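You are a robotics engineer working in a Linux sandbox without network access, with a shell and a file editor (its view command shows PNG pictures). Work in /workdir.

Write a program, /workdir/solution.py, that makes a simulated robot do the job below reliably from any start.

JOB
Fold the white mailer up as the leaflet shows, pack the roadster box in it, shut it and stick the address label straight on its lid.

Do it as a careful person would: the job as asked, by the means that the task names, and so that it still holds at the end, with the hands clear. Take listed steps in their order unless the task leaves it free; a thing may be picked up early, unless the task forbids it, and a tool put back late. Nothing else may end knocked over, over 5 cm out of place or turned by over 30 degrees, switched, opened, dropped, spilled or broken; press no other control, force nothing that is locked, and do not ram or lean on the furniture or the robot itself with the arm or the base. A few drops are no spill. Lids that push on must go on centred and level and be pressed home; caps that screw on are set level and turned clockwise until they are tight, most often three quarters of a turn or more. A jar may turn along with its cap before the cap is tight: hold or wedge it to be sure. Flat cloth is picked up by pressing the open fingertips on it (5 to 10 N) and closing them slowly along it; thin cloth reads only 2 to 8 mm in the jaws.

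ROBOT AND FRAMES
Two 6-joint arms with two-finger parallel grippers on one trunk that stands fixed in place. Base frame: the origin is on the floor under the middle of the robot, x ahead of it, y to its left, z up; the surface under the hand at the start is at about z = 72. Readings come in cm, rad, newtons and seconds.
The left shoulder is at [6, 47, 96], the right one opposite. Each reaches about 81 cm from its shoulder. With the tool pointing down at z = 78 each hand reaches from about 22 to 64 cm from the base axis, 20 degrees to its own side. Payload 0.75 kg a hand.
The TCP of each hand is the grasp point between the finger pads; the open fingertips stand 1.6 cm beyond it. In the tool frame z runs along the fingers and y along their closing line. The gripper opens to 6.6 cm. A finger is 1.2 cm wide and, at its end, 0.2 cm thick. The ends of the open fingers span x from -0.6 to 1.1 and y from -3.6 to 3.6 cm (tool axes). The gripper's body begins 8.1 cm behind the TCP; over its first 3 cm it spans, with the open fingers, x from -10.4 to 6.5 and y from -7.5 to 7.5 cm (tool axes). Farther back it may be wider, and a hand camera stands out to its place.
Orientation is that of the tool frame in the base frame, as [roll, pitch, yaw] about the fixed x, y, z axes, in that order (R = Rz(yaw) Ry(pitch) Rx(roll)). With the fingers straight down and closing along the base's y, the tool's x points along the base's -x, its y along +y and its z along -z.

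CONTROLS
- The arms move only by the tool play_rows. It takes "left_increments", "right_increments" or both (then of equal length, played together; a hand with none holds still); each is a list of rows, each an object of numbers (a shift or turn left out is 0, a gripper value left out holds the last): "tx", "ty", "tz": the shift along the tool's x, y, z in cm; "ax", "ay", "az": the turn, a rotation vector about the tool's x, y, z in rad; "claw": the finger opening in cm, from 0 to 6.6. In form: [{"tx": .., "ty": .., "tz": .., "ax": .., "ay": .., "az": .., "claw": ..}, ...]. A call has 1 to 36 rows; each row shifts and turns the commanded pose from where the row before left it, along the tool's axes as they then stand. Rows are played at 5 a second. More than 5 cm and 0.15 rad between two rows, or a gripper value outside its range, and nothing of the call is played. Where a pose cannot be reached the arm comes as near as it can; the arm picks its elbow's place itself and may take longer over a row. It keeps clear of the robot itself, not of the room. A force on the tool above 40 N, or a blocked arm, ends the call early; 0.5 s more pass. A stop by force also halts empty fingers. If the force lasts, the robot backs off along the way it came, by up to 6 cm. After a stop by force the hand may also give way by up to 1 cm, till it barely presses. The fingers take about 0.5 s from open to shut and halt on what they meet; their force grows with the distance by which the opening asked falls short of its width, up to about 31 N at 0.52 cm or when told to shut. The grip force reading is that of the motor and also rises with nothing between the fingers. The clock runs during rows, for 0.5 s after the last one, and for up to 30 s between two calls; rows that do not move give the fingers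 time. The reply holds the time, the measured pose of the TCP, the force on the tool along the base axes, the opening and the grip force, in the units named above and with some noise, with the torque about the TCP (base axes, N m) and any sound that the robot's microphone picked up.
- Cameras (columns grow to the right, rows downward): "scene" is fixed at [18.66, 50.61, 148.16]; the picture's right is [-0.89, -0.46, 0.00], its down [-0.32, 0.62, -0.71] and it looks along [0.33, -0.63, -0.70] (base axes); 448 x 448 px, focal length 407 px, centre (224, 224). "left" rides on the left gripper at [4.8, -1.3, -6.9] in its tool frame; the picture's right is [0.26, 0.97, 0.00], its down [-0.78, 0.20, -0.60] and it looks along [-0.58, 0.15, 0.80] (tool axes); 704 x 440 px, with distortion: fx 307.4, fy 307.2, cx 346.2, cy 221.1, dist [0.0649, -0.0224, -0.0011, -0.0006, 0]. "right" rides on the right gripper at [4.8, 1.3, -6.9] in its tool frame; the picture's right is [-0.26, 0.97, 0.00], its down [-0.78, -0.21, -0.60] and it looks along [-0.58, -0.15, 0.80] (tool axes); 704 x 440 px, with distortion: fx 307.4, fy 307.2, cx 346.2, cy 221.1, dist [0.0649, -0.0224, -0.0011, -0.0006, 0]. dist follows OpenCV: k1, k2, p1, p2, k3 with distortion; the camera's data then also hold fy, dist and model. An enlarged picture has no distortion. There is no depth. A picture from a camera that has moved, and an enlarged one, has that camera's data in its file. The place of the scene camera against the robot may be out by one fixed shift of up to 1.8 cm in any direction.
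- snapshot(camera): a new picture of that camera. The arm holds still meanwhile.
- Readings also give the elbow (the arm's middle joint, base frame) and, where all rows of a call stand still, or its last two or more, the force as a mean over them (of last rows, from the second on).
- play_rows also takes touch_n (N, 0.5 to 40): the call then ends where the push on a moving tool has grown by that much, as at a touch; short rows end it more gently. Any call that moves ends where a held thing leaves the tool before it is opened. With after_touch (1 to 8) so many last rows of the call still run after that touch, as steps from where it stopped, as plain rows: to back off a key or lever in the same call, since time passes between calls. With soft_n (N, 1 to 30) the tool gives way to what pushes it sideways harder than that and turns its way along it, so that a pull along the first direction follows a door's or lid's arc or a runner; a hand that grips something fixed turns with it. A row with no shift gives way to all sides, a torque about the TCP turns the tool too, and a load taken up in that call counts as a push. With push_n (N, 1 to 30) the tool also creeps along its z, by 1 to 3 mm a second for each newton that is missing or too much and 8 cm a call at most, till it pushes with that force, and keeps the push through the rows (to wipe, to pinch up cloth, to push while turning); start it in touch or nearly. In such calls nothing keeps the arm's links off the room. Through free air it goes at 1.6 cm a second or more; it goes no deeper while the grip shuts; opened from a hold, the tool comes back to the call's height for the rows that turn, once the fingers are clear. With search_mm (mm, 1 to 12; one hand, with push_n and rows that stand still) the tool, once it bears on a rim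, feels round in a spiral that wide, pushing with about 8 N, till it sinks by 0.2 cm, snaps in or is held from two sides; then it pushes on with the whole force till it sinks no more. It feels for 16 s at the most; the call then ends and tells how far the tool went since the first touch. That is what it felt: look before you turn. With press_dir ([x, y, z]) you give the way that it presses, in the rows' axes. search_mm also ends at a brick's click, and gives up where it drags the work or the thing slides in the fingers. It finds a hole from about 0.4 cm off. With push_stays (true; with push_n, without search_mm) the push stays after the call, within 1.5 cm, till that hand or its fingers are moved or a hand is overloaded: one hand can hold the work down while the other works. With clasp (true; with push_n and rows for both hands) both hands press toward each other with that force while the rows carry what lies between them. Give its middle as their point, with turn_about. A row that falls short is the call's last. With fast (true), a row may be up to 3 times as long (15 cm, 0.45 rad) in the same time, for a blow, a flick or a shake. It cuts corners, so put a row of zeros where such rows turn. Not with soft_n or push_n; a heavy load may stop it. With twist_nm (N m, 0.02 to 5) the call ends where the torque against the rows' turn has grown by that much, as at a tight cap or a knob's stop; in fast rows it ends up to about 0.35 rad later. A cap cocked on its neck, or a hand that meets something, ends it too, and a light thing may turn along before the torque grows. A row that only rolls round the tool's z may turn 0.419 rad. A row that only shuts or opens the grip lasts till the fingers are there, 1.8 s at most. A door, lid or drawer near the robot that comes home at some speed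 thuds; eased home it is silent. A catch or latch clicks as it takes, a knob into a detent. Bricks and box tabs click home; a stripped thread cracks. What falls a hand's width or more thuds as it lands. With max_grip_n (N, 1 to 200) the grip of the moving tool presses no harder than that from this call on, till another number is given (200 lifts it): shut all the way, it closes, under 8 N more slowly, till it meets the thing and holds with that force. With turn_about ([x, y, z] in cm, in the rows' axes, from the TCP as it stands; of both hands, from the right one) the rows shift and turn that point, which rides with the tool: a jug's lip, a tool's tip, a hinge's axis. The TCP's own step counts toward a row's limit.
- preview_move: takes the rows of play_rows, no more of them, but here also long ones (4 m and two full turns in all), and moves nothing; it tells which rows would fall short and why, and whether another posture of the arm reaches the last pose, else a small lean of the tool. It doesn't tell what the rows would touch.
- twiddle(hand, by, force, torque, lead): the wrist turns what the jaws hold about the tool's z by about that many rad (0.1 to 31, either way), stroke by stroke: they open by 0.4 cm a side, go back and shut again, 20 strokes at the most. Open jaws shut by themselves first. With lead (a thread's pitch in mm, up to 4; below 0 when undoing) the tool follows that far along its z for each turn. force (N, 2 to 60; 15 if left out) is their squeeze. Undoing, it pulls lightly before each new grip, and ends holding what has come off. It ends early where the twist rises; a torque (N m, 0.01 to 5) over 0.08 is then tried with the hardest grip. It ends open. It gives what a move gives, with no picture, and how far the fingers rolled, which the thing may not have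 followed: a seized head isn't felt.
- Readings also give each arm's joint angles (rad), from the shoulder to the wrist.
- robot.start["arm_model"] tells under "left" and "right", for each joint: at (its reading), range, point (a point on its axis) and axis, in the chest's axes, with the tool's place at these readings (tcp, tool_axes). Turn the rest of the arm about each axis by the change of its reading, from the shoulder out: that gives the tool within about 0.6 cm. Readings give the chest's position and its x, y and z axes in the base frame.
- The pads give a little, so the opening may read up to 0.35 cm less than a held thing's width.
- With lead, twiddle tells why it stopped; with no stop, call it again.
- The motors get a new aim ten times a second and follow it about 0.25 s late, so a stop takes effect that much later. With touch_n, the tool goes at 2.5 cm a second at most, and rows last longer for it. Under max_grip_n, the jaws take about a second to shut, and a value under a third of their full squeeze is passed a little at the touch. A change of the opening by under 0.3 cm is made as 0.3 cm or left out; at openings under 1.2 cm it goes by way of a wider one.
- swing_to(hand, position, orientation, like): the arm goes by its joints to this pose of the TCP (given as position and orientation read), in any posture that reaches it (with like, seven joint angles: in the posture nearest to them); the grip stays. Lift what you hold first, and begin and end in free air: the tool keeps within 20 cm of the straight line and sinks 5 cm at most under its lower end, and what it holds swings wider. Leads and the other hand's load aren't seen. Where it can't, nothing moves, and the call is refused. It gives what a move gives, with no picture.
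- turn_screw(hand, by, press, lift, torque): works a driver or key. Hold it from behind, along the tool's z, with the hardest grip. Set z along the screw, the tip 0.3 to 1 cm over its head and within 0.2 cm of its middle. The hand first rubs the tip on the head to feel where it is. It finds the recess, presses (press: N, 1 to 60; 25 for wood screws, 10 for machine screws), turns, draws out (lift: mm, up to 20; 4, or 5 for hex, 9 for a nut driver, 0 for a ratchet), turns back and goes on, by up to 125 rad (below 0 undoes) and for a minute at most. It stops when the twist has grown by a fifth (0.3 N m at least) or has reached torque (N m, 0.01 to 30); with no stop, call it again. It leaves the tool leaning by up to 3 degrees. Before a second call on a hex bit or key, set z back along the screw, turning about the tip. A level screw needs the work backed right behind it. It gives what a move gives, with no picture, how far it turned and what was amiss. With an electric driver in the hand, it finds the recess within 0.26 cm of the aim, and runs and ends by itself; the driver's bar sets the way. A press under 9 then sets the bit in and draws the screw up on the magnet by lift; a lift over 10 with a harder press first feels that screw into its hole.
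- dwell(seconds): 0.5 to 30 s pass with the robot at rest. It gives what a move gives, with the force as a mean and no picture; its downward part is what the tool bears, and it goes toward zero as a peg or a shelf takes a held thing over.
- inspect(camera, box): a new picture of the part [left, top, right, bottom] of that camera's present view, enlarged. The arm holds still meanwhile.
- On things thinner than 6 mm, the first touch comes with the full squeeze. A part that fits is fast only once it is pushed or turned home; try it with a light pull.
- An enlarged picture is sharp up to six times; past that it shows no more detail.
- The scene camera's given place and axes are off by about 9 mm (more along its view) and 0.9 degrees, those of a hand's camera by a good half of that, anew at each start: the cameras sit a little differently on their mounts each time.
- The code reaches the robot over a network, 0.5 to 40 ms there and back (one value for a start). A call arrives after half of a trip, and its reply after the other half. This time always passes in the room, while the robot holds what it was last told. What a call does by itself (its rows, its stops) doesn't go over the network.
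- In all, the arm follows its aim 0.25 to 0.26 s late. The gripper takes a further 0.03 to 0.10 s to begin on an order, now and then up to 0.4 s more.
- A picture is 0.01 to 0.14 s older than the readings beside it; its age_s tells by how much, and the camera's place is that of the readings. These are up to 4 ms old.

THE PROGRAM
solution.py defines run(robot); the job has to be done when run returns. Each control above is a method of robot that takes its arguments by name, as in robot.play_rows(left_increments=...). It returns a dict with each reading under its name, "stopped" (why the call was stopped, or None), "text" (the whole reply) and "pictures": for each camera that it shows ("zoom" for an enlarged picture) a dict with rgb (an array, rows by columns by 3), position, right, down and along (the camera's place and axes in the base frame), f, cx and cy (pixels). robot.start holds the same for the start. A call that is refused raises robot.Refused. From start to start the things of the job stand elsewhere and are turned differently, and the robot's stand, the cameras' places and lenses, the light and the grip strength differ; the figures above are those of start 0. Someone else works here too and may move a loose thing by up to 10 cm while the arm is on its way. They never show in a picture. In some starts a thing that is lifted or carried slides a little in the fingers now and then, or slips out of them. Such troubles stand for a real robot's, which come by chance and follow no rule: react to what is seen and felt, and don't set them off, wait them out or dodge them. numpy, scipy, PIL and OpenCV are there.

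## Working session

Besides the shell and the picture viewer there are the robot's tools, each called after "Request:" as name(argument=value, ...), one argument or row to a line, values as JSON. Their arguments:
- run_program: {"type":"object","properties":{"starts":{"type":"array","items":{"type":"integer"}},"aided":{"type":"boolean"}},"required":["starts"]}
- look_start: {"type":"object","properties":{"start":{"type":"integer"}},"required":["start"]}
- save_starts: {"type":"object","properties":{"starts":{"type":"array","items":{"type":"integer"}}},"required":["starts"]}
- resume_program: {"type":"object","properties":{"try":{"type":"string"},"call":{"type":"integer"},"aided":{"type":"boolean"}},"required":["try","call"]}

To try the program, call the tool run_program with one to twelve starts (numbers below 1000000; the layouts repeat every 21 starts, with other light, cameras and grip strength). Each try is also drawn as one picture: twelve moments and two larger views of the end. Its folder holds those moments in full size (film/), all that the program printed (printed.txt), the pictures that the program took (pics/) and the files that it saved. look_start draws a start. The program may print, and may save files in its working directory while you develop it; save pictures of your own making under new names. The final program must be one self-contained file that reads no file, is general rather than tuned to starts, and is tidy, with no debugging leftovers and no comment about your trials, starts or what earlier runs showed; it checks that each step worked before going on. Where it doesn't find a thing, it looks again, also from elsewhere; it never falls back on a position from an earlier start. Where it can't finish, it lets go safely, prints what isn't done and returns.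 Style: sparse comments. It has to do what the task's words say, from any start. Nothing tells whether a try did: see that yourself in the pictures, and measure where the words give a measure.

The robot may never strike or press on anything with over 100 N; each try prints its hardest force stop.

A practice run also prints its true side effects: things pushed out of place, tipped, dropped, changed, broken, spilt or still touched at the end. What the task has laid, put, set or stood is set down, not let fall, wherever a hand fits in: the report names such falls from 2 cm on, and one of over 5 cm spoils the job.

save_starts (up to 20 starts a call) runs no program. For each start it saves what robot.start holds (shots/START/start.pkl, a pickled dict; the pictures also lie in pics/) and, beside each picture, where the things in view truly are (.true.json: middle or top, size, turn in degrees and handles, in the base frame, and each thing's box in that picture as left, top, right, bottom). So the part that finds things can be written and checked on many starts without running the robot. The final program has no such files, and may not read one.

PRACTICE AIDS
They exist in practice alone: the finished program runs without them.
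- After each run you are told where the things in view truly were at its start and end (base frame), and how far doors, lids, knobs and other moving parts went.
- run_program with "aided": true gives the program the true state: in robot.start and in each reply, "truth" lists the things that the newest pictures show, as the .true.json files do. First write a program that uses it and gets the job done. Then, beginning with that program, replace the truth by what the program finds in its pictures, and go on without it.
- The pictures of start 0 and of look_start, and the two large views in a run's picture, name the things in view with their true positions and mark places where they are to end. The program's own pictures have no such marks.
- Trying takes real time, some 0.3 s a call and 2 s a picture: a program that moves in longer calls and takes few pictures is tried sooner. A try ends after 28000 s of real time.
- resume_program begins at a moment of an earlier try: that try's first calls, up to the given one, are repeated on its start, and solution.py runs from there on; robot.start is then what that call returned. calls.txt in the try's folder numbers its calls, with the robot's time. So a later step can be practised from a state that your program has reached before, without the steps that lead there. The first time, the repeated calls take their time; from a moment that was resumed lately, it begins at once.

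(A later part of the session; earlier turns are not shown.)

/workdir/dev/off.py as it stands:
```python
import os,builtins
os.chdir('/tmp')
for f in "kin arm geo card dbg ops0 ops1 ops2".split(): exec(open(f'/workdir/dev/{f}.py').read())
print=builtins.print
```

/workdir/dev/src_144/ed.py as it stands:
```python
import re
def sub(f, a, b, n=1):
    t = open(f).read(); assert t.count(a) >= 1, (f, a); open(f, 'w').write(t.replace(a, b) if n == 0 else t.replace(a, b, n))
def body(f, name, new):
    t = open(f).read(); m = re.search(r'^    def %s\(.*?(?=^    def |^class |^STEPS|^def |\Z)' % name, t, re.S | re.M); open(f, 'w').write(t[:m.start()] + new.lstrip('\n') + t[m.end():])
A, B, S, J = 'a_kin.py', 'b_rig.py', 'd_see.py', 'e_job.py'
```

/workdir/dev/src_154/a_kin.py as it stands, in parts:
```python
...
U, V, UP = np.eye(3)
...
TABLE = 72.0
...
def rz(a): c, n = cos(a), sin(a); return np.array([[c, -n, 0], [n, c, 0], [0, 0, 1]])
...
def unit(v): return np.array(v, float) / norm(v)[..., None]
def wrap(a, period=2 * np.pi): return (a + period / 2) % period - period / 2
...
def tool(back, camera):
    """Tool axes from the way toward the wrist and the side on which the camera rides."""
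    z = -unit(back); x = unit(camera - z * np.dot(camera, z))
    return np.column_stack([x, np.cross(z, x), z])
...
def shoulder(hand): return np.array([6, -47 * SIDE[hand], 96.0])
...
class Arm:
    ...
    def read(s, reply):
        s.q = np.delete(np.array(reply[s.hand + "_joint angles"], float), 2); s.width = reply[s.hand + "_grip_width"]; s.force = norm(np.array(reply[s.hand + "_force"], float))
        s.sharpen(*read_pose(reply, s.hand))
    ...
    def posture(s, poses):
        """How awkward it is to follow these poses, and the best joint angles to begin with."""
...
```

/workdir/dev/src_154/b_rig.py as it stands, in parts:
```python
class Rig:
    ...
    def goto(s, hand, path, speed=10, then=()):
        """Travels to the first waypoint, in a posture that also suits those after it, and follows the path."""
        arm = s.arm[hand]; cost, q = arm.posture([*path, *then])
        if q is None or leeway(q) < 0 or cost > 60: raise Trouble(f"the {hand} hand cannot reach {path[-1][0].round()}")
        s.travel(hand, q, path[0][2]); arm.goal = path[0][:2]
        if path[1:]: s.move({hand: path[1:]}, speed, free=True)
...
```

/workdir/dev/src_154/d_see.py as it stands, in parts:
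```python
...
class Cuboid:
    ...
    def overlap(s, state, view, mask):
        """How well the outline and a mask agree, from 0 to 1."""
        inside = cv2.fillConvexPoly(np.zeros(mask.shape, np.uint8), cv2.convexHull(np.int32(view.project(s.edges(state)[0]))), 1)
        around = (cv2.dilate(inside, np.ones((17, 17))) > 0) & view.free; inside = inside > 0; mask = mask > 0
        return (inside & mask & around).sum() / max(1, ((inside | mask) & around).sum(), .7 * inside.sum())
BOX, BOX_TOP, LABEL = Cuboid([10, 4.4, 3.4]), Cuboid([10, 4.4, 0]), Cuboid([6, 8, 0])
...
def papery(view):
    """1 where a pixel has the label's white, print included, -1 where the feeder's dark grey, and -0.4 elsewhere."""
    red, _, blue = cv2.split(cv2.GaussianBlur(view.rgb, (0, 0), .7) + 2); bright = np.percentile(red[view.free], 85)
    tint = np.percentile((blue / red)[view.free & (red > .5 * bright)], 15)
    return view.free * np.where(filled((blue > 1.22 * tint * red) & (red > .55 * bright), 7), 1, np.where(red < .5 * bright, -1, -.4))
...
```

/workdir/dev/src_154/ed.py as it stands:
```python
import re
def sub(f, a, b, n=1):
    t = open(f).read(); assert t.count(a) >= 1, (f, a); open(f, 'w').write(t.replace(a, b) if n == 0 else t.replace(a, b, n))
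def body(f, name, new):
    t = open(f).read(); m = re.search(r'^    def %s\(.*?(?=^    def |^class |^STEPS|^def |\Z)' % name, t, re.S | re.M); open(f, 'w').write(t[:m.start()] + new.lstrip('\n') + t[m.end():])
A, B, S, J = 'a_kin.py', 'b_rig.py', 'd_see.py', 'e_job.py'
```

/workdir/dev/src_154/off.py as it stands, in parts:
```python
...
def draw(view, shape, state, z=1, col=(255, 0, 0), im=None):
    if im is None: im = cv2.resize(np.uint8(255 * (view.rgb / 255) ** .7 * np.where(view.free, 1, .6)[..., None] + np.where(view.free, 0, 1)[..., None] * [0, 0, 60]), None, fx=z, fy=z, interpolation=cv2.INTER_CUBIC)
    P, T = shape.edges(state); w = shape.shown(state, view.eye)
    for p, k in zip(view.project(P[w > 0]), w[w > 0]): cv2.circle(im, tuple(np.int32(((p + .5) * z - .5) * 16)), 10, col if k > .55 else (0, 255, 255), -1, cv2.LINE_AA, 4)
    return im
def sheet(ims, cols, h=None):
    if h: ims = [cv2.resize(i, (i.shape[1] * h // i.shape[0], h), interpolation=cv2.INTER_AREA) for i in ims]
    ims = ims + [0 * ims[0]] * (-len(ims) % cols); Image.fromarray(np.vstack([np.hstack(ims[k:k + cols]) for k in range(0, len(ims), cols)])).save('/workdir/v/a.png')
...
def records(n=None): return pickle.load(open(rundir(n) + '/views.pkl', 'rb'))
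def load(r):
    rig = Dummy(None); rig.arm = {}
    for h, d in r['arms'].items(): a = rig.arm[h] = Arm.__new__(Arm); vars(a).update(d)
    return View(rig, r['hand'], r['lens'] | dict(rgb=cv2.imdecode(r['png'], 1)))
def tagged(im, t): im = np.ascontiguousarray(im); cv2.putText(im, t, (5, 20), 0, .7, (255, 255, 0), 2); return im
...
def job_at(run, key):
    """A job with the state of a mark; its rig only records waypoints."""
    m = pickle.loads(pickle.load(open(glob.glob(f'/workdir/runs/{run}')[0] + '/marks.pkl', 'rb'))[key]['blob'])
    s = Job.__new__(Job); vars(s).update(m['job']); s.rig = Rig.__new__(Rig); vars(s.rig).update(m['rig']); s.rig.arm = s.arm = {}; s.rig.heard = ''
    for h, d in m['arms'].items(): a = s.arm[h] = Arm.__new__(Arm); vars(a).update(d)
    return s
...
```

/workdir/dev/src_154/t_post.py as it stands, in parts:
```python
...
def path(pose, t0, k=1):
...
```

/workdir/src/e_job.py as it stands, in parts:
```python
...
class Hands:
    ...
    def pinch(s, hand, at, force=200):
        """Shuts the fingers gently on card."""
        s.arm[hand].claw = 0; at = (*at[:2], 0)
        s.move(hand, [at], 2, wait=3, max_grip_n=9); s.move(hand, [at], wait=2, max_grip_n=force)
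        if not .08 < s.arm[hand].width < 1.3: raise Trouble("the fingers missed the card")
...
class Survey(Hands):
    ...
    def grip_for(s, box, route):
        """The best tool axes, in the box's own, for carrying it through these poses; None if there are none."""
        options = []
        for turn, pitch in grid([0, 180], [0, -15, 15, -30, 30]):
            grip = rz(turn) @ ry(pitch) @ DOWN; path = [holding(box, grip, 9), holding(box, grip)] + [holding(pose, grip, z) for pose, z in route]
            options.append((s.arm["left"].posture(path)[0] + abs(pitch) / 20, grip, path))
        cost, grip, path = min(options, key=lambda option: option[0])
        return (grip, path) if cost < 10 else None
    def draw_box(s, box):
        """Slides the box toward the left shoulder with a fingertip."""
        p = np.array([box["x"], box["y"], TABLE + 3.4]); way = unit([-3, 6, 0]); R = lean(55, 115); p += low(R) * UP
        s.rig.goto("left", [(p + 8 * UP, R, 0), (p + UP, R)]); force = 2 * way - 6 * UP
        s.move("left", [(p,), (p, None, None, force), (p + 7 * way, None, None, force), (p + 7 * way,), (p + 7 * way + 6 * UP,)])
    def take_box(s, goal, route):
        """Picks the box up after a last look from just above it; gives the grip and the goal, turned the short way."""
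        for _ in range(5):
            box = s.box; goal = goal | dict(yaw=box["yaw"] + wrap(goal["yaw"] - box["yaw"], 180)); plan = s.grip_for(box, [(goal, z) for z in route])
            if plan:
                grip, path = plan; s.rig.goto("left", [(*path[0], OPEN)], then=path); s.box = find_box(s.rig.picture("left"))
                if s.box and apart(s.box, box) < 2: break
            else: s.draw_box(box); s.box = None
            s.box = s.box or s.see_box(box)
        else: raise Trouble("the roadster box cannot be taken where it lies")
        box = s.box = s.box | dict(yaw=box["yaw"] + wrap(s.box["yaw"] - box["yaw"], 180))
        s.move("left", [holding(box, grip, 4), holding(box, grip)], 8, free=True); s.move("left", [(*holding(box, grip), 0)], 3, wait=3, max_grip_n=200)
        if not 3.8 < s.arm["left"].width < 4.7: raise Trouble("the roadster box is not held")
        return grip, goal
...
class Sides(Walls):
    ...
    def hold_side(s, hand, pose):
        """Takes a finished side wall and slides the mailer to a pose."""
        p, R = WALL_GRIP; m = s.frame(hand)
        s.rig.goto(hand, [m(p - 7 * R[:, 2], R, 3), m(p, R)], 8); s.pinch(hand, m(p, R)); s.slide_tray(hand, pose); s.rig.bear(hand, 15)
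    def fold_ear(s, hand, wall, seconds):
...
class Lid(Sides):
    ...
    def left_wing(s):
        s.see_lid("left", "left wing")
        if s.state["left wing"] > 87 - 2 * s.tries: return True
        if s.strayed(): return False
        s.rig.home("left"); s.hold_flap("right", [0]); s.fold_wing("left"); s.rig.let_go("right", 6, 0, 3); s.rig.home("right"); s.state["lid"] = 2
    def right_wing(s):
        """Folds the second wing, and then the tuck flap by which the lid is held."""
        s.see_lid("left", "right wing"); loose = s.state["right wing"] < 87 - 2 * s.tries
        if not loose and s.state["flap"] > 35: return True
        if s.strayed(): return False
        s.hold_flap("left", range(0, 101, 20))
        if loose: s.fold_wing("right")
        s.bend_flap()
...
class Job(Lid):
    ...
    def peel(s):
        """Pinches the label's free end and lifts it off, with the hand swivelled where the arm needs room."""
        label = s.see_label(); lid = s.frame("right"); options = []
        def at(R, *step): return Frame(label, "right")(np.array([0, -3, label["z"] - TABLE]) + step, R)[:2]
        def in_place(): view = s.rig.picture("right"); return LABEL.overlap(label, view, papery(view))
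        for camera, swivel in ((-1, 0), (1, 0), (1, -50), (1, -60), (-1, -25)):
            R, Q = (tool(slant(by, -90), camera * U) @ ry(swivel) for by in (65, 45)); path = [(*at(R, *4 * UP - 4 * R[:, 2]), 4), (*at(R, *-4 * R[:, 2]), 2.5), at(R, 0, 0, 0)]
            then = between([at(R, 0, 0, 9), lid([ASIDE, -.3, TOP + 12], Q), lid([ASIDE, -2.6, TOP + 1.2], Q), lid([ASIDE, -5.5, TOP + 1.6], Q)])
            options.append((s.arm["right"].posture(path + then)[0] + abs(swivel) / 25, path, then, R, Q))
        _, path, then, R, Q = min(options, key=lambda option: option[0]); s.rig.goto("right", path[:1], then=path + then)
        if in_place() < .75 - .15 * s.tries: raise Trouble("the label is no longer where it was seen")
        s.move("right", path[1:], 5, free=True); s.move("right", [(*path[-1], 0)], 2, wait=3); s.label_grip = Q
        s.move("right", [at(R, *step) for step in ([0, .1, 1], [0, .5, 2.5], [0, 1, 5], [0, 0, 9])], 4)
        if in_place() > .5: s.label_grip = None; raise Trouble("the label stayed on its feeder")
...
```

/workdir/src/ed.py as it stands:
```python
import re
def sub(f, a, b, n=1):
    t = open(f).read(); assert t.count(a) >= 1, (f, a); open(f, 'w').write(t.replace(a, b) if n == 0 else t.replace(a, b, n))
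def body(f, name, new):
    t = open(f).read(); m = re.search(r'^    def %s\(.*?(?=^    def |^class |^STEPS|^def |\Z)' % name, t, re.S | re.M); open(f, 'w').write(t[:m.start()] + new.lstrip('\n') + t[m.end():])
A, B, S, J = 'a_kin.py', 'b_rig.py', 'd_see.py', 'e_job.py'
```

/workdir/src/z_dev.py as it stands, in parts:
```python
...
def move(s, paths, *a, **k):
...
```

View /workdir/v/a.png

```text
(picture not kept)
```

```bash
cd /workdir/runs; grep -n -A200 "== left_wing" 160_start48/log.txt | cut -c1-200 | head -90; for k in 49 61 42 53; do echo "--- $k"; grep -B4 -A8 TROUBLE 160_start$k/log.txt | cut -c1-200; done
```

```text
63:== left_wing @489 sim 718 real 908 cpu 59
64-  fit 493 r2.4 0.44 x=36.2+0.03 y=0.3-0.10 yaw=-89-0.5 LT=83+13 LI=97-3 RT=81-5 | lid=-19 flap=2 LW=1
65-  [503] pinch right: x=36.5 y=0.1 yaw=-88 lid=-22 flap=21
66-  fit 512 r2.4 0.36 x=36.1-0.01 y=-0.3+0.00 yaw=-89-0.5 LT=83+14 RT=81-5 | lid=1 flap=3
67-  [514] hold_flap right: x=35.9 y=-0.7 B=92 lid=0 flap=5
68-     519 fold_wing l [9. 8.9 11.1] e[-0.1 -0. -0.1] w5.0  
69-     520 fold_wing l [9.4 7. 10.8] e[-0.1 -0.2 -0.3] w5.0 | r [-1. 4.4 17.3] e[0.4 0.2 0.2] w0.2 y=-1.0 lid=-1 flap=6 LW=9 
70-     521 fold_wing l [9.2 5.9 10.8] e[-0.1 -0.4 -0.2] w5.0 | r [-1. 4.6 17.2] e[0.5 0.4 0.2] w0.2 x=35.6 y=-1.2 yaw=-86 lid=-4 flap=8 LW=26 
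71-     522 fold_wing l [8.6 5.1 11. ] e[-0.3 -0.2 0.1] w5.0 | r [-0.9 4.6 17.2] e[0.6 0.4 0.2] w0.2 LW=52 
72-     523 fold_wing l [7.7 4.7 11.1] e[-0.3 -0.1 0.2] w5.0 | r [-0.9 4.5 17.2] e[0.5 0.3 0.2] w0.2 LW=77 
73-     524 fold_wing l [6.9 4.6 11.2] e[-0.1 0.1 0.3] w5.0 | r [-0.9 4.2 17.2] e[0.6 0.1 0.2] w0.2 lid=-2 flap=7 LW=100 
74-     525 fold_wing l [5.9 4.2 11.2] e[-0.1 0.3 0.3] w3.8 | r [-0.9 4.1 17.2] e[0.6 -0. 0.2] w0.2 LW=128 
75-     526 fold_wing l [5.5 4.1 11.3] e[0.1 0.3 0.3] w2.8 | r [-0.9 4.1 17.2] e[0.6 -0. 0.2] w0.2 LW=143 
76-     527 fold_wing l [4.6 4.1 10.8] e[0.1 -0. -0.2] w0.8 | r [-0.9 4.2 17.2] e[0.6 0. 0.2] w0.2 LW=169 
77-     528 fold_wing l [12.9 5.1 14.3] e[-0. -0.2 -0.1] w5.0 | r [-0.9 4.2 17.2] e[0.6 0.1 0.2] w0.2 LW=89 
78-  [529] fold_wing left: 
79-  fit 543 r2.4 0.39 x=35.5-0.02 y=-1.4-0.07 yaw=-87-0.5 flap=7-3 LW=89+4 LT=82+14 RT=81-5 | lid=-5 flap=4 LW=93
80-== right_wing @543 sim 779 real 1014 cpu 67
81-  fit 547 r2.4 0.39 x=35.5-0.10 y=-1.4-0.07 yaw=-87-0.3 LW=89+4 LT=82+14 RT=81-5 | lid=-6 flap=5 RW=2
82-  [554] pinch left: y=-1.4 yaw=-87 lid=-8 flap=9
83-  fit 564 r2.4 0.35 x=35.2+0.11 y=-0.8-0.01 yaw=-86-0.7 F=89+3 LW=89+4 LT=82+13 RT=81-5 | lid=1 flap=3
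84-  [566] hold_flap left: x=34.9 y=-0.1 yaw=-86 lid=1 flap=4
85-     571 fold_wing r [9. 8.6 11. ] e[-0.1 -0.1 -0.1] w5.0  
86-     572 fold_wing r [9.4 6.7 10.7] e[-0.1 -0.3 -0.3] w5.0 | l [-1.1 4.1 17.2] e[0.5 0.3 0.1] w0.2 y=0.1 yaw=-87 lid=-0 flap=6 RW=10 
87-     573 fold_wing r [9.2 5.8 10.8] e[-0.2 -0.4 -0.2] w5.0 | l [-1. 4.4 17.1] e[0.6 0.5 0.1] w0.2 x=34.5 y=0.3 yaw=-88 lid=-3 flap=8 RW=28 
88-     574 fold_wing r [8.5 4.9 10.8] e[-0.3 -0.3 -0.1] w5.0 | l [-1. 4.4 17.1] e[0.6 0.5 0.1] w0.2 RW=57 
89-     575 fold_wing r [7.6 4.5 10.8] e[-0.4 -0.3 -0. ] w5.0 | l [-1. 4.2 17.2] e[0.7 0.4 0.1] w0.2 RW=84 
90-     576 fold_wing r [6.6 4.3 10.9] e[-0.4 -0.1 0.1] w5.0 | l [-1. 4.1 17.1] e[0.7 0.3 0.1] w0.2 lid=-2 RW=110 
91-     577 fold_wing r [5.8 4.2 11.1] e[-0.2 0.2 0.2] w3.8 | l [-1. 4.1 17.1] e[0.6 0.2 0.1] w0.2 flap=7 RW=135 
92-     578 fold_wing r [5.3 4.1 11.2] e[-0.1 0.3 0.3] w2.8 | l [-1. 4. 17.2] e[0.6 0.2 0.2] w0.2 RW=149 
93-     579 fold_wing r [4.5 4.1 10.9] e[-0. -0.1 -0.1] w1.1 | l [-1. 4.2 17.2] e[0.7 0.3 0.2] w0.2 RW=168 
94-     580 fold_wing r [13.1 5.5 14.4] e[0.1 0. 0.1] w5.0 | l [-1. 4.2 17.2] e[0.6 0.3 0.2] w0.2 RW=90 
95-  [581] fold_wing right: 
96-     586 bend_flap r [7.1 -2.6 6.2] e[0.1 -0.1 -0.1] w0.0  
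97-     587 bend_flap r [6.9 -2.5 5.5] e[-0.1 -0. 0.2] w0.0 RT=87 RI=92 
98-     588 bend_flap l [-1.1 5.4 14.8] e[-0.1 -0.3 -0.1] w0.2 B=90 lid=-18 flap=104 RT=90 RI=89 
99-     589 bend_flap l [-1.1 4.1 16.3] e[-0.1 -0.5 0.1] w0.2 lid=-8 flap=62 
100-     593 bend_flap r [10.9 -2.6 9.3] e[-0.1 -0.1 -0. ] w0.0 y=0.1 flap=53 
101-  fit 604 r2.4 0.36 x=34.4+0.00 y=0.1-0.08 yaw=-88-0.3 F=90+4 LW=89+4 LT=82+14 RW=90-5 RT=91-14 RI=88+8 | lid=-8 flap=52 RW=85
102-  [611] pinch left: x=33.1 y=-0.1 yaw=-87 lid=-11 flap=16
103-  fit 621 r2.4 0.23 x=32.1+0.76 y=0.9+0.02 yaw=-87-0.2 F=90+6 lid=-12+7 flap=17-20 LW=89+4 LT=82+14 RW=90-4 RT=91-14 RI=88+8 | lid=-5 flap=-4
104-  fit 621 r12 0.23 x=32.1+0.82 y=0.9+0.02 yaw=-87-0.2 F=90+6 lid=-12+7 flap=17-18 LW=89+4 LT=82+14 RW=90-4 RT=91-14 RI=88+8 | lid=-5 flap=-2
105-  fit 629 r2.4 0.29 x=32.0+0.13 y=1.0-0.06 yaw=-87-0.5 lid=-12+7 flap=16-9 LW=89+5 LT=82+14 RT=91-13 RI=89+8 | lid=-5 flap=7
106-  [631] hold_flap left: x=31.0 y=1.9 yaw=-88 B=91 lid=-8 flap=13
107-     636 fold_wing r [9.1 9.2 11.2] e[0.1 0. 0.1] w5.0 flap=12 
108-     637 fold_wing r [9.3 7. 11.1] e[-0.3 -0.4 0. ] w5.0 | l [-1. 5.1 17.1] e[0.9 0.6 0. ] w0.2 y=2.1 yaw=-87 lid=-9 flap=14 
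109-     638 fold_wing r [8.6 5.8 11. ] e[-0.6 -0.9 -0. ] w5.0 | l [-0.9 5.3 17.1] e[0.9 0.8 0. ] w0.2 lid=-10 flap=15 
110-     639 fold_wing r [8.1 5. 11.2] e[-0.7 -0.7 0.2] w5.0 | l [-1. 5.3 17. ] e[0.9 0.7 -0. ] w0.2  
111-     640 fold_wing r [7.3 4.8 11.3] e[-0.7 -0.4 0.3] w5.0 | l [-1. 5.1 17.1] e[0.9 0.6 0. ] w0.2 RW=92 
112-     641 fold_wing r [6.5 4.9 11.3] e[-0.5 -0.1 0.4] w5.0 | l [-1. 5. 17.1] e[0.8 0.5 0. ] w0.2 lid=-9 flap=13 RW=113 
113-     642 fold_wing r [5.7 4.6 11.4] e[-0.3 0.3 0.4] w3.8 | l [-1. 4.9 17.1] e[0.8 0.4 0. ] w0.2 RW=136 
114-     643 fold_wing r [5.2 4.4 11.4] e[-0.2 0.3 0.4] w2.7 | l [-1. 4.8 17.1] e[0.8 0.3 0.1] w0.2 x=30.8 flap=12 RW=148 
115-     644 fold_wing r [4.7 4.3 10.8] e[0.1 -0.2 -0.2] w1.1 | l [-1. 5. 17.1] e[0.8 0.5 0. ] w0.2 flap=14 RW=166 
116-     645 fold_wing r [12.9 5.8 14.4] e[-0.1 -0.1 -0.1] w5.0 | l [-1. 5. 17.1] e[0.8 0.5 0. ] w0.2 RW=94 
117-  [646] fold_wing right: 
118-     651 bend_flap r [7.1 -2.6 6.3] e[0.1 -0.1 -0. ] w0.0 lid=-10 
119-     652 bend_flap r [7. -2.6 5.3] e[-0. -0.1 0. ] w0.0 RT=94 RI=86 
120-     653 bend_flap l [-1.1 5.9 14.5] e[-0.1 -0.4 -0.4] w0.2 B=90 lid=-24 flap=107 
121-     654 bend_flap l [-1.1 4.8 16.1] e[-0.1 -0.5 -0.1] w0.2 lid=-15 flap=67 
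122-     658 bend_flap r [10.9 -2.5 9.3] e[-0.1 -0. -0. ] w0.0 y=1.9 lid=-13 flap=55 
123-  fit 669 r2.4 0.36 x=30.7+0.05 y=1.9+0.01 yaw=-87-0.6 LBE=89-3 LW=89+4 LT=82+13 RT=94-16 RI=86+11 | lid=-10 flap=52 RW=95
124-== shut @669 sim 941 real 1300 cpu 85
125-  fit 675 r2.4 0.34 x=30.7+0.01 y=1.9-0.04 yaw=-87-0.6 flap=55-7 LBE=89-3 LW=89+4 LT=82+13 RT=94-16 RI=86+11 | lid=-10 flap=48
126-  ! 682 left hand out of reach, approached as far as the arm can: row 1 (row 1: the arm would meet the robot's body; short by 0.6 cm and 0.0 rad)
127-TROUBLE 682 goto < hold_side < strayed < shut Trouble('the left hand did not get there')
128-     l tip [ 8.64 -3.73  7.2 ] err [ 0.15 -3.73  5.  ] w 3.0
129-     r tip [39.46 -6.5  22.87] err [-0.18 -0.09 -0.13] w 0.0
130-  [683] trouble: 
131-  fit 704 r2.4 0.36 x=30.7+0.05 y=1.9-0.04 yaw=-87-0.5 LBE=89-4 LW=89+4 LT=82+13 RT=94-16 RI=86+10 | lid=-11 flap=53
132-  ! 711 left hand out of reach, approached as far as the arm can: row 1 (row 1: the arm would meet the robot's body; short by 0.6 cm and 0.0 rad)
133-TROUBLE 711 goto < hold_side < strayed < shut Trouble('the left hand did not get there')
134-     l tip [ 8.52 -3.73  7.2 ] err [ 0.03 -3.73  5.  ] w 3.0
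135-     r tip [39.4  -6.51 22.92] err [-0.23 -0.01 -0.08] w 3.99
136-  [712] trouble: 
137-  fit 733 r2.4 0.35 x=30.7+0.03 y=1.9-0.04 yaw=-87-0.5 LBE=89-4 LW=89+4 LT=82+13 RT=94-15 RI=86+10 | lid=-13 flap=57
138-  ! 740 left hand out of reach, approached as far as the arm can: row 1 (row 1: the arm would meet the robot's body; short by 0.5 cm and 0.0 rad)
139-TROUBLE 740 goto < hold_side < strayed < shut Trouble('the left hand did not get there')
140-     l tip [ 8.55 -3.65  7.21] err [ 0.06 -3.65  5.01] w 3.0
141-     r tip [39.53 -6.54 22.9 ] err [-0.1  -0.03 -0.1 ] w 5.49
142-  [741] trouble: 
143-  fit 762 r2.4 0.35 x=30.7+0.04 y=1.9-0.05 yaw=-87-0.5 LBE=89-4 LW=89+4 LT=82+13 RT=94-15 RI=86+10 | lid=-13 flap=57
144-  ! 769 left hand out of reach, approached as far as the arm can: row 1 (row 1: the arm would meet the robot's body; short by 0.4 cm and 0.0 rad)
145-TROUBLE 769 goto < hold_side < strayed < shut Trouble('the left hand did not get there')
146-     l tip [ 8.52 -3.58  7.18] err [ 0.03 -3.58  4.98] w 3.0
147-     r tip [39.66 -6.46 22.87] err [ 0.05  0.08 -0.13] w 6.6
148-  [770] trouble: 
149-  fit 791 r2.4 0.35 x=30.7+0.05 y=1.9-0.03 yaw=-87-0.5 LBE=89-4 LW=89+4 LT=82+13 RT=94-14 RI=86+10 | lid=-13 flap=57
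150-     803 tuck l [-2. 7.3 18.2] e[-0. 0. -0.] w4.9 | r [4.6 5.5 2.6] e[0.1 -0.2 -0.2] w0.0 x=30.2 yaw=-89 lid=-12 RT=94 
151-     804 tuck l [-1.9 4.2 17.5] e[0.1 -0. 0. ] w4.3 | r [4.6 5.5 2.6] e[0.1 -0.2 -0.2] w0.0 lid=1 flap=57 
152-     805 tuck l [-1.8 0.3 14.3] e[0.2 -0.1 -0.3] w4.0 | r [4.5 5.5 2.7] e[0. -0.2 -0.1] w0.0 lid=21 flap=84 
--- 49
  [656] drag 6: x=40.9 y=-1.0 yaw=-92
  fit 662 r2.4 0.37 x=40.9+0.03 y=-1.0-0.05 yaw=-92+1.2 flap=88-3 LT=86+14 LI=93-18 RT=89-10 RI=90+7 | 
== stick @663 sim 941 real 1242 cpu 85
  fit 667 r2.4 0.30 x=40.9+0.03 y=-1.0-0.14 yaw=-92+0.8 flap=88-3 LT=86+14 LI=93-18 RT=89-9 RI=90+7 | 
TROUBLE 679 peel < stick Trouble('the label is no longer where it was seen')
     l tip [ 38.89 -15.87  22.91] err [ 0.11 -0.11 -0.09] w 6.6
     r tip [36.81 -3.83 12.6 ] err [0.04 0.09 0.  ] w 4.0
  [680] trouble: 
  fit 698 r2.4 0.37 x=40.9+0.04 y=-1.0-0.12 yaw=-92+1.0 flap=88-3 LT=86+16 LI=93-16 RT=89-9 RI=90+7 | 
  fit 718 r2.4 0.32 x=40.9+0.02 y=-1.0-0.19 yaw=-92+0.9 LO=89+3 LT=86+16 LI=93-16 RT=89-9 RI=90+7 | 
  fit 739 r2.4 0.33 x=40.5+0.07 y=-1.1+0.05 yaw=-92+1.4 LT=86+16 LI=93-16 RO=89+3 RT=89-8 RI=90+7 | 
== smooth @740 sim 1046 real 1465 cpu 92
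  fit 744 r2.4 0.30 x=40.5+0.02 y=-1.1-0.16 yaw=-92+1.1 flap=88-3 LT=86+16 LI=93-16 RT=89-8 RI=90+7 | 
--- 61
  [697] drag 6: x=41.0 y=-0.9 yaw=-89
  fit 703 r2.4 0.38 x=41.0-0.07 y=-0.9-0.03 yaw=-89-0.4 flap=88-4 LBE=90-3 LT=82+13 LI=98-4 RO=89+8 RT=86-8 RI=93+4 | 
== stick @704 sim 983 real 1326 cpu 84
  fit 708 r2.4 0.37 x=41.0+0.02 y=-0.9-0.13 yaw=-89-0.7 LBE=90-4 LT=82+13 LI=98-4 RO=89+8 RT=86-8 RI=93+4 | 
TROUBLE 720 peel < stick Trouble('the label is no longer where it was seen')
     l tip [ 39.18 -14.79  22.97] err [ 0.06 -0.03 -0.03] w 6.6
     r tip [36.12 -3.51 12.9 ] err [-0.04  0.13  0.06] w 4.0
  [721] trouble: 
  fit 740 r2.4 0.41 x=41.0+0.03 y=-0.9-0.04 yaw=-89-0.7 flap=88-3 LBE=90-4 LT=82+13 LI=98-4 RO=89+8 RT=86-9 RI=93+4 | 
  fit 760 r2.4 0.33 x=41.0+0.07 y=-0.9-0.19 yaw=-89-0.7 flap=88-4 LBE=90-4 LO=90+3 LT=82+15 RO=89+8 RT=86-9 RI=93+4 | 
  fit 781 r2.4 0.34 x=40.7+0.07 y=-1.0+0.07 yaw=-89-0.8 flap=88-4 LBE=90-4 LO=90+3 LT=82+15 RO=89+7 RT=86-9 RI=93+4 | 
== smooth @782 sim 1087 real 1530 cpu 92
  fit 786 r2.4 0.33 x=40.7-0.01 y=-1.0-0.06 yaw=-89-0.9 flap=88-4 LBE=90-4 LO=90+4 LT=82+15 RO=89+8 RT=86-9 RI=93+4 | 
--- 42
  [350] sweep left: x=36.0 y=3.2 LBE=86 LO=45 LT=31 LI=2 RO=1 RT=1
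  ! 370 stopped in row 5 (left hand): the held thing left the tool
  ! 374 stopped in row 3 (left hand): the held thing left the tool
  ! 386 stopped in row 9 (left hand): the force on the tool passed its limit at 40 N (the readings are from after the stop)
TROUBLE 386 lock < roll < side < left_side Trouble('stopped in row 9 (left hand): the force on the tool passed its limit at 40 N (the readings are from after the stop); the commanded pose is no
     l tip [ 7.82 -0.72  2.15] err [-0.39 -0.12 -0.05] w 0.83
     r tip [7.58 5.51 2.98] err [ 0.2   0.06 -0.08] w 0.18
  [387] trouble: y=2.9 F=86 B=91 lid=-13 LFE=90 LBE=90 LO=90 LT=70 LI=110 RW=4
  fit 412 r2.4 0.47 x=35.8-0.07 y=2.9+0.10 yaw=-95+0.6 LFE=83-3 LT=53-4 | B=78 lid=-16 LO=53 LT=50 LI=64
  [422] pinch right: yaw=-95 B=77 lid=-15 LFE=83 LBE=83 LO=51 LT=53 LI=63
  [426] hold_back right: x=35.8 y=3.6 yaw=-94 B=89 LBE=86
  fit 434 r2.4 0.44 x=35.7-0.00 y=3.5+0.21 yaw=-94+0.9 F=86-3 LT=53-10 LI=63+5 RW=11-9 | F=83 lid=-21 LFE=84 LBE=84 LO=53 LT=43 LI=68
  ! 454 stopped in row 3 (left hand): the held thing left the tool
--- 53
  calibrate [0.9 1.7 1.4 0.9 0.4 0.6] off [-0.01  0.25] yaw 0.4 0.3s
== clear_box @16 sim 26 real 27 cpu 4
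  box 18 true 52.7 8.7 z1.7 157 -0.7 +0.3 +1
  box 21 true 52.7 8.7 z1.7 157 -0.3 -0.1 +1
TROUBLE 23 take_box < clear_box Trouble('the roadster box is not held')
     l tip [18.1  25.7   1.24] err [ 0.24 -0.27 -0.46] w 0.0
     r tip [26.97 -1.74 22.91] err [ 0.07 -0.02 -0.09] w 6.6
  [24] trouble: x=26.9 y=-9.9 yaw=-89
  box 41 true 61.7 11.0 z1.7 161 -0.2 +0.1 -1
  box 44 true 61.7 11.0 z1.7 161 -0.2 -0.1 +0
  [47] take_box: 
  carried [0.42 0.4  0.12] w 4.32 
  box 55 true 57.8 20.6 z1.7 90 -0.5 +0.1 +0
```

```bash
cd /workdir/src; python3 - <<'P'
exec(open('off.py').read())
for run in ('160_start49','160_start61'):
    last=None
    for r in records(run):
        L=r['T'].get('address label')
        if L and r['stage'] in('stick','survey') and (L['centre'],L['yaw'])!=last: print(run,r['n'],r['stage'],r['hand'],L['centre'],L['yaw']); last=(L['centre'],L['yaw'])
r=records('160_start43')[-5]
for k,v in r['T'].items():
    if 'white mailer ' not in k: print(k,{a:b for a,b in v.items() if a in('centre','size','yaw','top')})
P
grep -h "^  label" ../runs/160_start*/log.txt; grep -h "carried" ../runs/160_start*/log.txt | cut -c1-80 | head -40
```

```text
160_start49 4 survey left [39.6, -34.6, 79.5] -83.0
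160_start49 714 stick right [39.4, -34.9, 87.2] -83.0
160_start49 716 stick left [39.4, -34.9, 87.2] -84.0
160_start49 718 stick left [39.3, -34.9, 87.2] -84.0
160_start49 737 stick left [40.1, -4.4, 76.9] -93.0
160_start61 4 survey left [43.2, -33.8, 79.5] -84.0
160_start61 756 stick right [42.8, -33.9, 87.1] -85.0
160_start61 758 stick left [42.8, -33.9, 87.2] -85.0
160_start61 779 stick left [41.5, -3.5, 76.9] -89.0
white mailer {'centre': [35.8, 0.0, 72.1], 'size': [17.6, 10.5, 0.3], 'yaw': -91.0}
roadster box {'centre': [62.9, 16.3, 73.7], 'size': [10.0, 4.4, 3.4], 'yaw': 87.0}
address label {'centre': [55.3, -39.5, 79.5], 'size': [6.0, 8.0, 0.0], 'yaw': -72.0}
label feeder {'centre': [59.4, -38.1, 75.7], 'size': [12.0, 11.8, 7.5], 'yaw': -72.0}
blue t-shirt {'centre': [56.3, -67.1, 75.2]}
mailer leaflet {'centre': [77.7, -5.3, 85.3], 'size': [42.0, 19.3, 26.5], 'yaw': -94.0}
  label u 1.80 v 0.30 z 4.90 yaw 0 lid 91 flap 88
  label u 2.30 v -0.24 z 4.90 yaw 1 lid 91 flap 88
  label u 2.60 v 0.40 z 4.90 yaw -1 lid 92 flap 88
  label u 1.89 v 0.27 z 4.90 yaw 0 lid 91 flap 88
  label u 1.80 v 0.30 z 4.90 yaw 1 lid 92 flap 88
  label u 2.59 v 0.39 z 4.90 yaw -1 lid 91 flap 88
  label u 2.89 v 0.55 z 4.90 yaw 0 lid 91 flap 88
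  label u 2.08 v 0.57 z 4.90 yaw 0 lid 91 flap 88
  label u 2.10 v 0.26 z 4.90 yaw 0 lid 91 flap 88
  label u 2.11 v 0.33 z 4.90 yaw 0 lid 91 flap 88
  label u 2.40 v 0.26 z 4.90 yaw 0 lid 91 flap 88
  carried [ 0.74 -0.05  0.25] w 4.36 
  carried [0.26 0.27 0.66] w 4.32 
  carried [0.28 0.3  0.68] w 4.32 
  carried [ 0.6  -0.3   0.09] w 4.32 
  carried [ 0.26 -0.35  0.24] w 4.36 
  carried [0.15 0.04 0.24] w 4.36 
  carried [0.08 0.09 0.25] w 4.36 
  carried [-0.42 -0.25  0.2 ] w 4.33 
  carried [-0.09  0.21  0.37] w 4.33 
  carried [-0.14  0.19  0.36] w 4.33 
  carried [ 0.19 -0.1   0.06] w 4.33 
  carried [ 0.07 -0.09  0.34] w 4.33 
  carried [-0.04 -0.02  0.41] w 4.33 yaw=-91
  carried [-0.26 -0.05  0.05] w 4.35 
  carried [0.01 0.3  0.23] w 4.32 
  carried [-0.02  0.28  0.23] w 4.32 
  carried [0.92 0.21 0.33] w 4.34 
  carried [0.02 0.38 0.7 ] w 4.34 
  carried [-0.02  0.31  0.64] w 4.34 
  carried [0.52 0.14 0.35] w 4.34 
  carried [0.06 0.04 0.26] w 4.34 
  carried [-0.02  0.1   0.18] w 4.34 
  carried [0.42 0.4  0.12] w 4.32 
  carried [0.21 0.14 0.42] w 4.32 
  carried [0.14 0.17 0.42] w 4.32 yaw=-91
  carried [ 0.23 -0.04  0.05] w 4.36 
  carried [0.16 0.35 0.55] w 4.32 
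  carried [0.07 0.26 0.55] w 4.32 
  carried [-0.2   0.43  0.25] w 4.33 
  carried [-0.05  0.12  0.27] w 4.35 
  carried [-0.08  0.13  0.26] w 4.35 
  carried [-0.56  0.62  0.04] w 4.34 
  carried [0.22 0.18 0.37] w 4.34 
  carried [0.19 0.25 0.32] w 4.34 
```

```bash
cd /workdir/src; grep -n "overlap\|def papery\|def find_label\|LABEL" d_see.py c_card.py | cut -c1-260; sed -n '/def overlap/,+6p' d_see.py; sed -n '/^def papery/,+6p' d_see.py; python3 - <<'P'
exec(open('off.py').read())
ims=[]
for run in ('160_start49','160_start61','160_start42'):
    R=[r for r in records(run) if r['stage']=='stick' and r['hand']=='right']
    print(run,[r['n'] for r in R])
    L=records(run)[0]['T']['address label']
    for r in (R[3],R[-2],R[-1]):
        v=load(r); off=r['offset'][0]
        lab=dict(x=L['centre'][0]+off[0],y=L['centre'][1]+off[1],z=L['centre'][2],yaw=L['yaw'])
        print(r['n'],LABEL.overlap(lab,v,papery(v)))
        im=draw(v,LABEL,lab); im[papery(v)>.5]=im[papery(v)>.5]*[.7,1,.7]; ims.append(tagged(im,f"{run} {r['n']}"))
sheet(ims,3,330)
P
```

```text
d_see.py:234:    def overlap(s, state, view, mask):
d_see.py:239:BOX, BOX_TOP, LABEL = Cuboid([10, 4.4, 3.4]), Cuboid([10, 4.4, 0]), Cuboid([6, 8, 0])
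d_see.py:256:        fits.append((shape.overlap(state, view, mask), state))
d_see.py:259:def papery(view):
d_see.py:264:def find_label(view, z=TABLE + 7.5):
d_see.py:267:    state = refine(LABEL, pose | dict(z=z), dict(x=2, y=2, yaw=15), [view], (15, 10, 8, 6), [mask])
d_see.py:268:    return state if LABEL.overlap(state, view, mask) > .75 else None
    def overlap(s, state, view, mask):
        """How well the outline and a mask agree, from 0 to 1."""
        inside = cv2.fillConvexPoly(np.zeros(mask.shape, np.uint8), cv2.convexHull(np.int32(view.project(s.edges(state)[0]))), 1)
        around = (cv2.dilate(inside, np.ones((17, 17))) > 0) & view.free; inside = inside > 0; mask = mask > 0
        return (inside & mask & around).sum() / max(1, ((inside | mask) & around).sum(), .7 * inside.sum())
BOX, BOX_TOP, LABEL = Cuboid([10, 4.4, 3.4]), Cuboid([10, 4.4, 0]), Cuboid([6, 8, 0])
def rectangle(u, v, far=None): return [(-u, -v), (u, -v), (u, far or v), (-u, far or v)]
def papery(view):
    """1 where a pixel has the label's white, print included, -1 where the feeder's dark grey, and -0.4 elsewhere."""
    red, _, blue = cv2.split(cv2.GaussianBlur(view.rgb, (0, 0), .7) + 2); bright = np.percentile(red[view.free], 85)
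    tint = np.percentile((blue / red)[view.free & (red > .5 * bright)], 15)
    return view.free * np.where(filled((blue > 1.22 * tint * red) & (red > .55 * bright), 7), 1, np.where(red < .5 * bright, -1, -.4))
def find_label(view, z=TABLE + 7.5):
    xs, ys = np.arange(20, 72, .3), np.arange(-66, -10, .3); mask = papery(view)
160_start49 [671, 673, 675, 679, 702, 704, 706, 710, 714]
679 0.7238530944211463
710 0.7408262766230433
714 0.0035335689045936395
160_start61 [712, 714, 716, 720, 744, 746, 748, 752, 756]
720 0.81513670106826
752 0.8614088820826953
756 0.0
160_start42 [844, 846, 848, 852, 856]
852 0.7980396806576555
852 0.7980396806576555
856 0.009171537996371699
```

View /workdir/v/a.png

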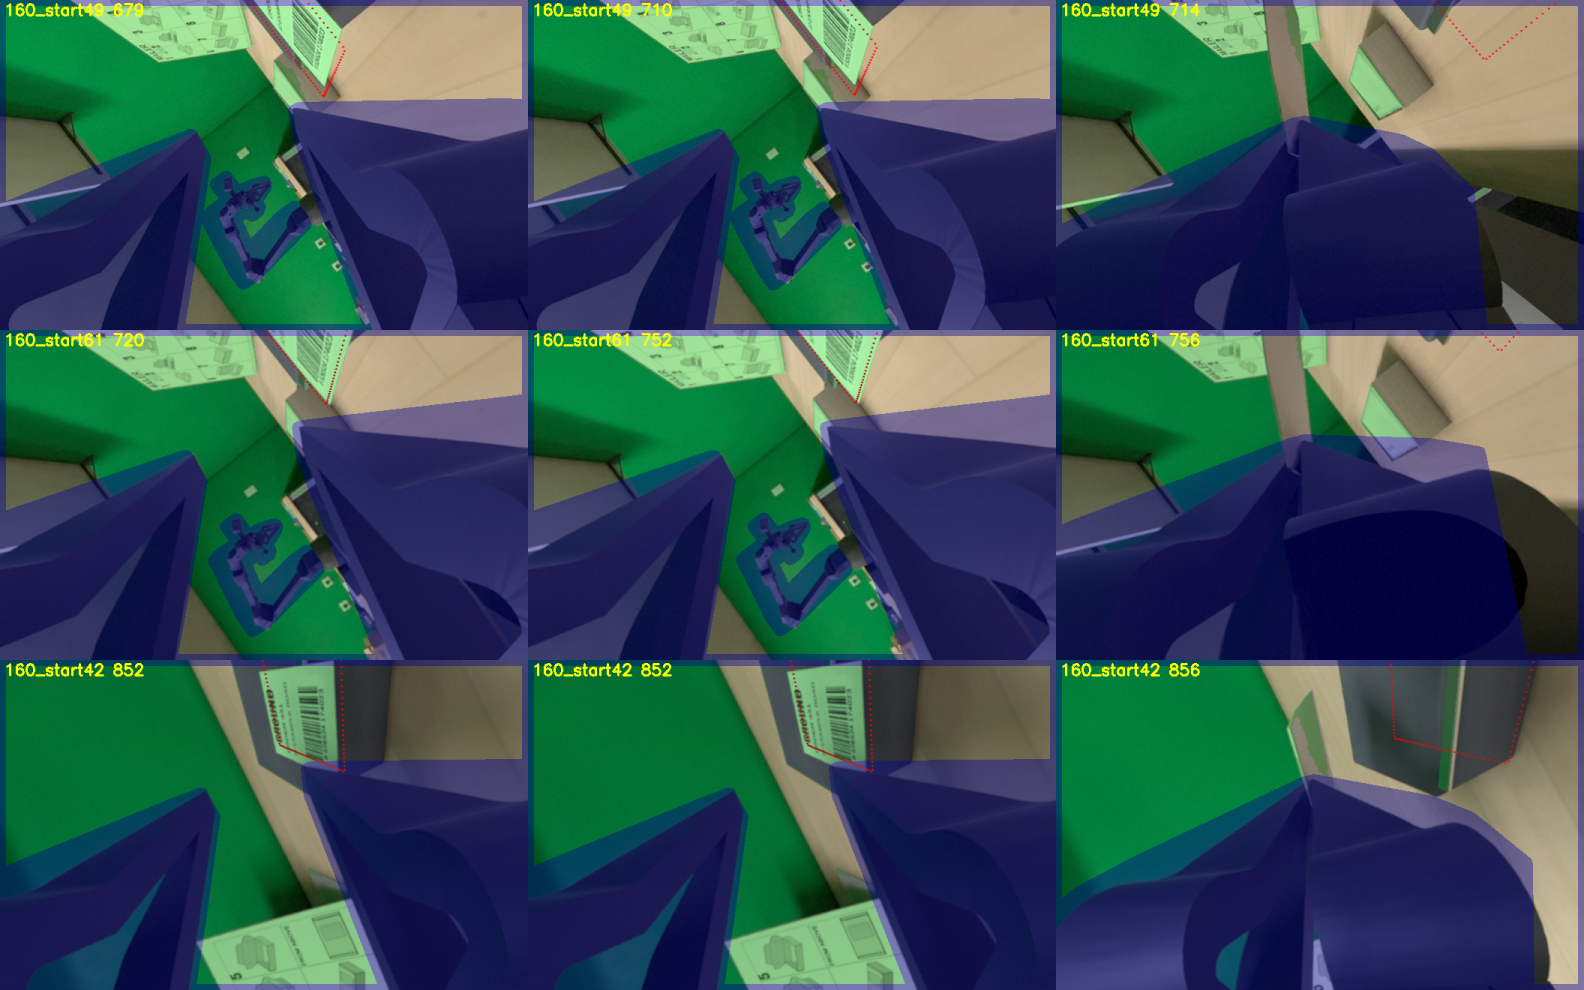

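```bash
cd /workdir/src; python3 - <<'P'
exec(open('off.py').read())
for d in sorted(glob.glob('/workdir/runs/1[456][04]_start*')):
    try: N=pickle.load(open(d+'/notes.pkl','rb'))
    except Exception as e: continue
    out=[]
    for n in N:
        for w in ('left wing','right wing'):
            if w in n['doubts'] and n['true'].get(w,0)>8: out.append(f"{w[0]}{n['true'][w]:.0f}/{n['out'][w]:.0f}")
    print(os.path.basename(d),' '.join(out))
P
```

```text
140_start1 l90/91 r91/87
140_start11 
140_start12 l96/99 r93/97
140_start13 l91/92 r89/87
140_start14 
140_start15 l90/90 r90/87
140_start16 
140_start17 
140_start2 
140_start3 l90/92 r89/86
140_start4 
140_start8 l90/92 r92/93
144_start0 l91/92 r88/87
144_start10 l90/93 r89/90 r89/89 r89/90 r89/51 r89/92 r89/88
144_start11 l93/94 r90/87
144_start17 l89/90 r90/87
144_start18 l89/89 r95/93
144_start19 l89/90 r92/90
144_start2 l90/90 r89/91
144_start4 l88/89 r88/86
144_start5 l91/91 r88/90
144_start6 l91/92 r91/98 r91/89
144_start7 l97/98 r89/87
144_start9 l96/97 r90/89
150_start10 
154_start22 l88/89 r88/89
154_start24 l16/13 l91/91 r91/90 r91/93 r91/90 r91/13
154_start25 l90/91 r89/87
154_start27 l19/18 l19/19 l19/20 l19/19 l20/21 l20/90 l20/15 l20/-6
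154_start29 l91/92 r91/89
154_start31 l90/93 r92/88
154_start33 l89/93 r88/86
154_start34 l90/94 r90/87
154_start35 l89/90 r91/87
154_start36 l91/92 r90/88
154_start37 
154_start38 l97/99 r89/87
160_start42 l93/95 r91/93
160_start43 
160_start44 l91/92 r88/86
160_start45 l89/91 r88/86
160_start47 l89/90 r88/86
160_start48 l89/93 r90/85 r94/95
160_start49 l89/93 r87/87
160_start51 l88/89 r90/89
160_start53 l90/95 r90/86
160_start58 l91/92 r88/89
160_start60 l89/92 r90/86
160_start61 l90/92 r89/89
```

```bash
cd /workdir/src; cp -r /workdir/src /workdir/dev/src_160; python3 - <<'P'
exec(open('ed.py').read())
sub(J,'if s.state["left wing"] > 87 - 2 * s.tries: return True','if s.state["left wing"] > 80: return True')
sub(J,'loose = s.state["right wing"] < 87 - 2 * s.tries','loose = s.state["right wing"] < 80')
sub(J,'in_place() < .75 - .15 * s.tries','in_place() < .62 - .1 * s.tries')
sub(J,'[m(p - 7 * R[:, 2], R, 3), m(p, R)], 8); s.pinch(hand, m(p, R)); s.slide_tray','[m(p + 6 * UP - V, R, 3), m(p, R)], 8); s.pinch(hand, m(p, R)); s.slide_tray')
t=open(J).read(); a=t.index('    def draw_box'); b=t.index('    def take_box')
t=t[:a]+'''    def draw_box(s, box):
        """Hooks the fingertips over the box's far side and draws it toward the left shoulder."""
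        p = np.array([box["x"], box["y"], TABLE + 2.3]); way = unit((shoulder("left") - p) * [1, 1, 0]); R = tool(way + 1.15 * UP, way)
        p -= way * (3 + 1 / np.abs(way @ rz(box["yaw"]) / [5, 2.2, 1]).max())
        s.rig.goto("left", [(p + 4 * way + 8 * UP, R, 0), (p + 2.5 * UP, R), (p, R)], 8)
        s.move("left", [(p + 8 * way,), (p + 7 * way + 6 * UP,)], 4)
'''+t[b:]
open(J,'w').write(t)
P
python3 - <<'P'
exec(open('/workdir/src/off.py').read())
s=job_at('160_start43','pack'); arm=s.arm['left']
for x,y in ((63.5,16.5),(66,15),(67,20),(64,12),(62,8),(60,3),(57,10),(65,26),(48,16),(50,27)):
    row=[]
    for yaw in range(0,180,15):
        box=dict(x=x,y=y,yaw=yaw); goal=s.state|dict(yaw=yaw+wrap(s.state['yaw']-yaw,180))
        ok=s.grip_for(box,[(goal,z) for z in (7.5,0)])
        p = np.array([box["x"], box["y"], TABLE + 2.3]); way = unit((shoulder("left") - p) * [1, 1, 0]); R = tool(way + 1.15 * UP, way)
        p -= way * (3 + 1 / np.abs(way @ rz(box["yaw"]) / [5, 2.2, 1]).max())
        c=arm.posture([(p + 4 * way + 8 * UP, R, 0), (p + 2.5 * UP, R), (p, R)])[0]
        row.append('  G ' if ok else f'{c:4.0f}')
    print(x,y,' '.join(row))
P
```

```text
63.5 16.5   17    8    5    4    4    4    5    7   G    G    G    G 
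66 15  inf   36   25   21   20   21   23   31  inf   G    G    G 
67 20  inf   20   15   12   11   12   13   15   23   G    G    G 
64 12  inf   27   21   19   18   19   21   29  inf   G    G    G 
62 8  inf   34   26   23   23   25   30  inf  inf   G    G   inf
60 3  inf  inf  inf  inf  inf  inf  inf  inf  inf  inf  inf  inf
57 10    1    0    0    0    0    0   G    G    G    G    G    G 
65 26    6    0    0    0    0    0    0   G    G    G    G    G 
48 16   G    G    G    G    G    G    G    G    G    G    G    G 
50 27   G    G    G    G    G    G    G    G    G    G    G    G 
```

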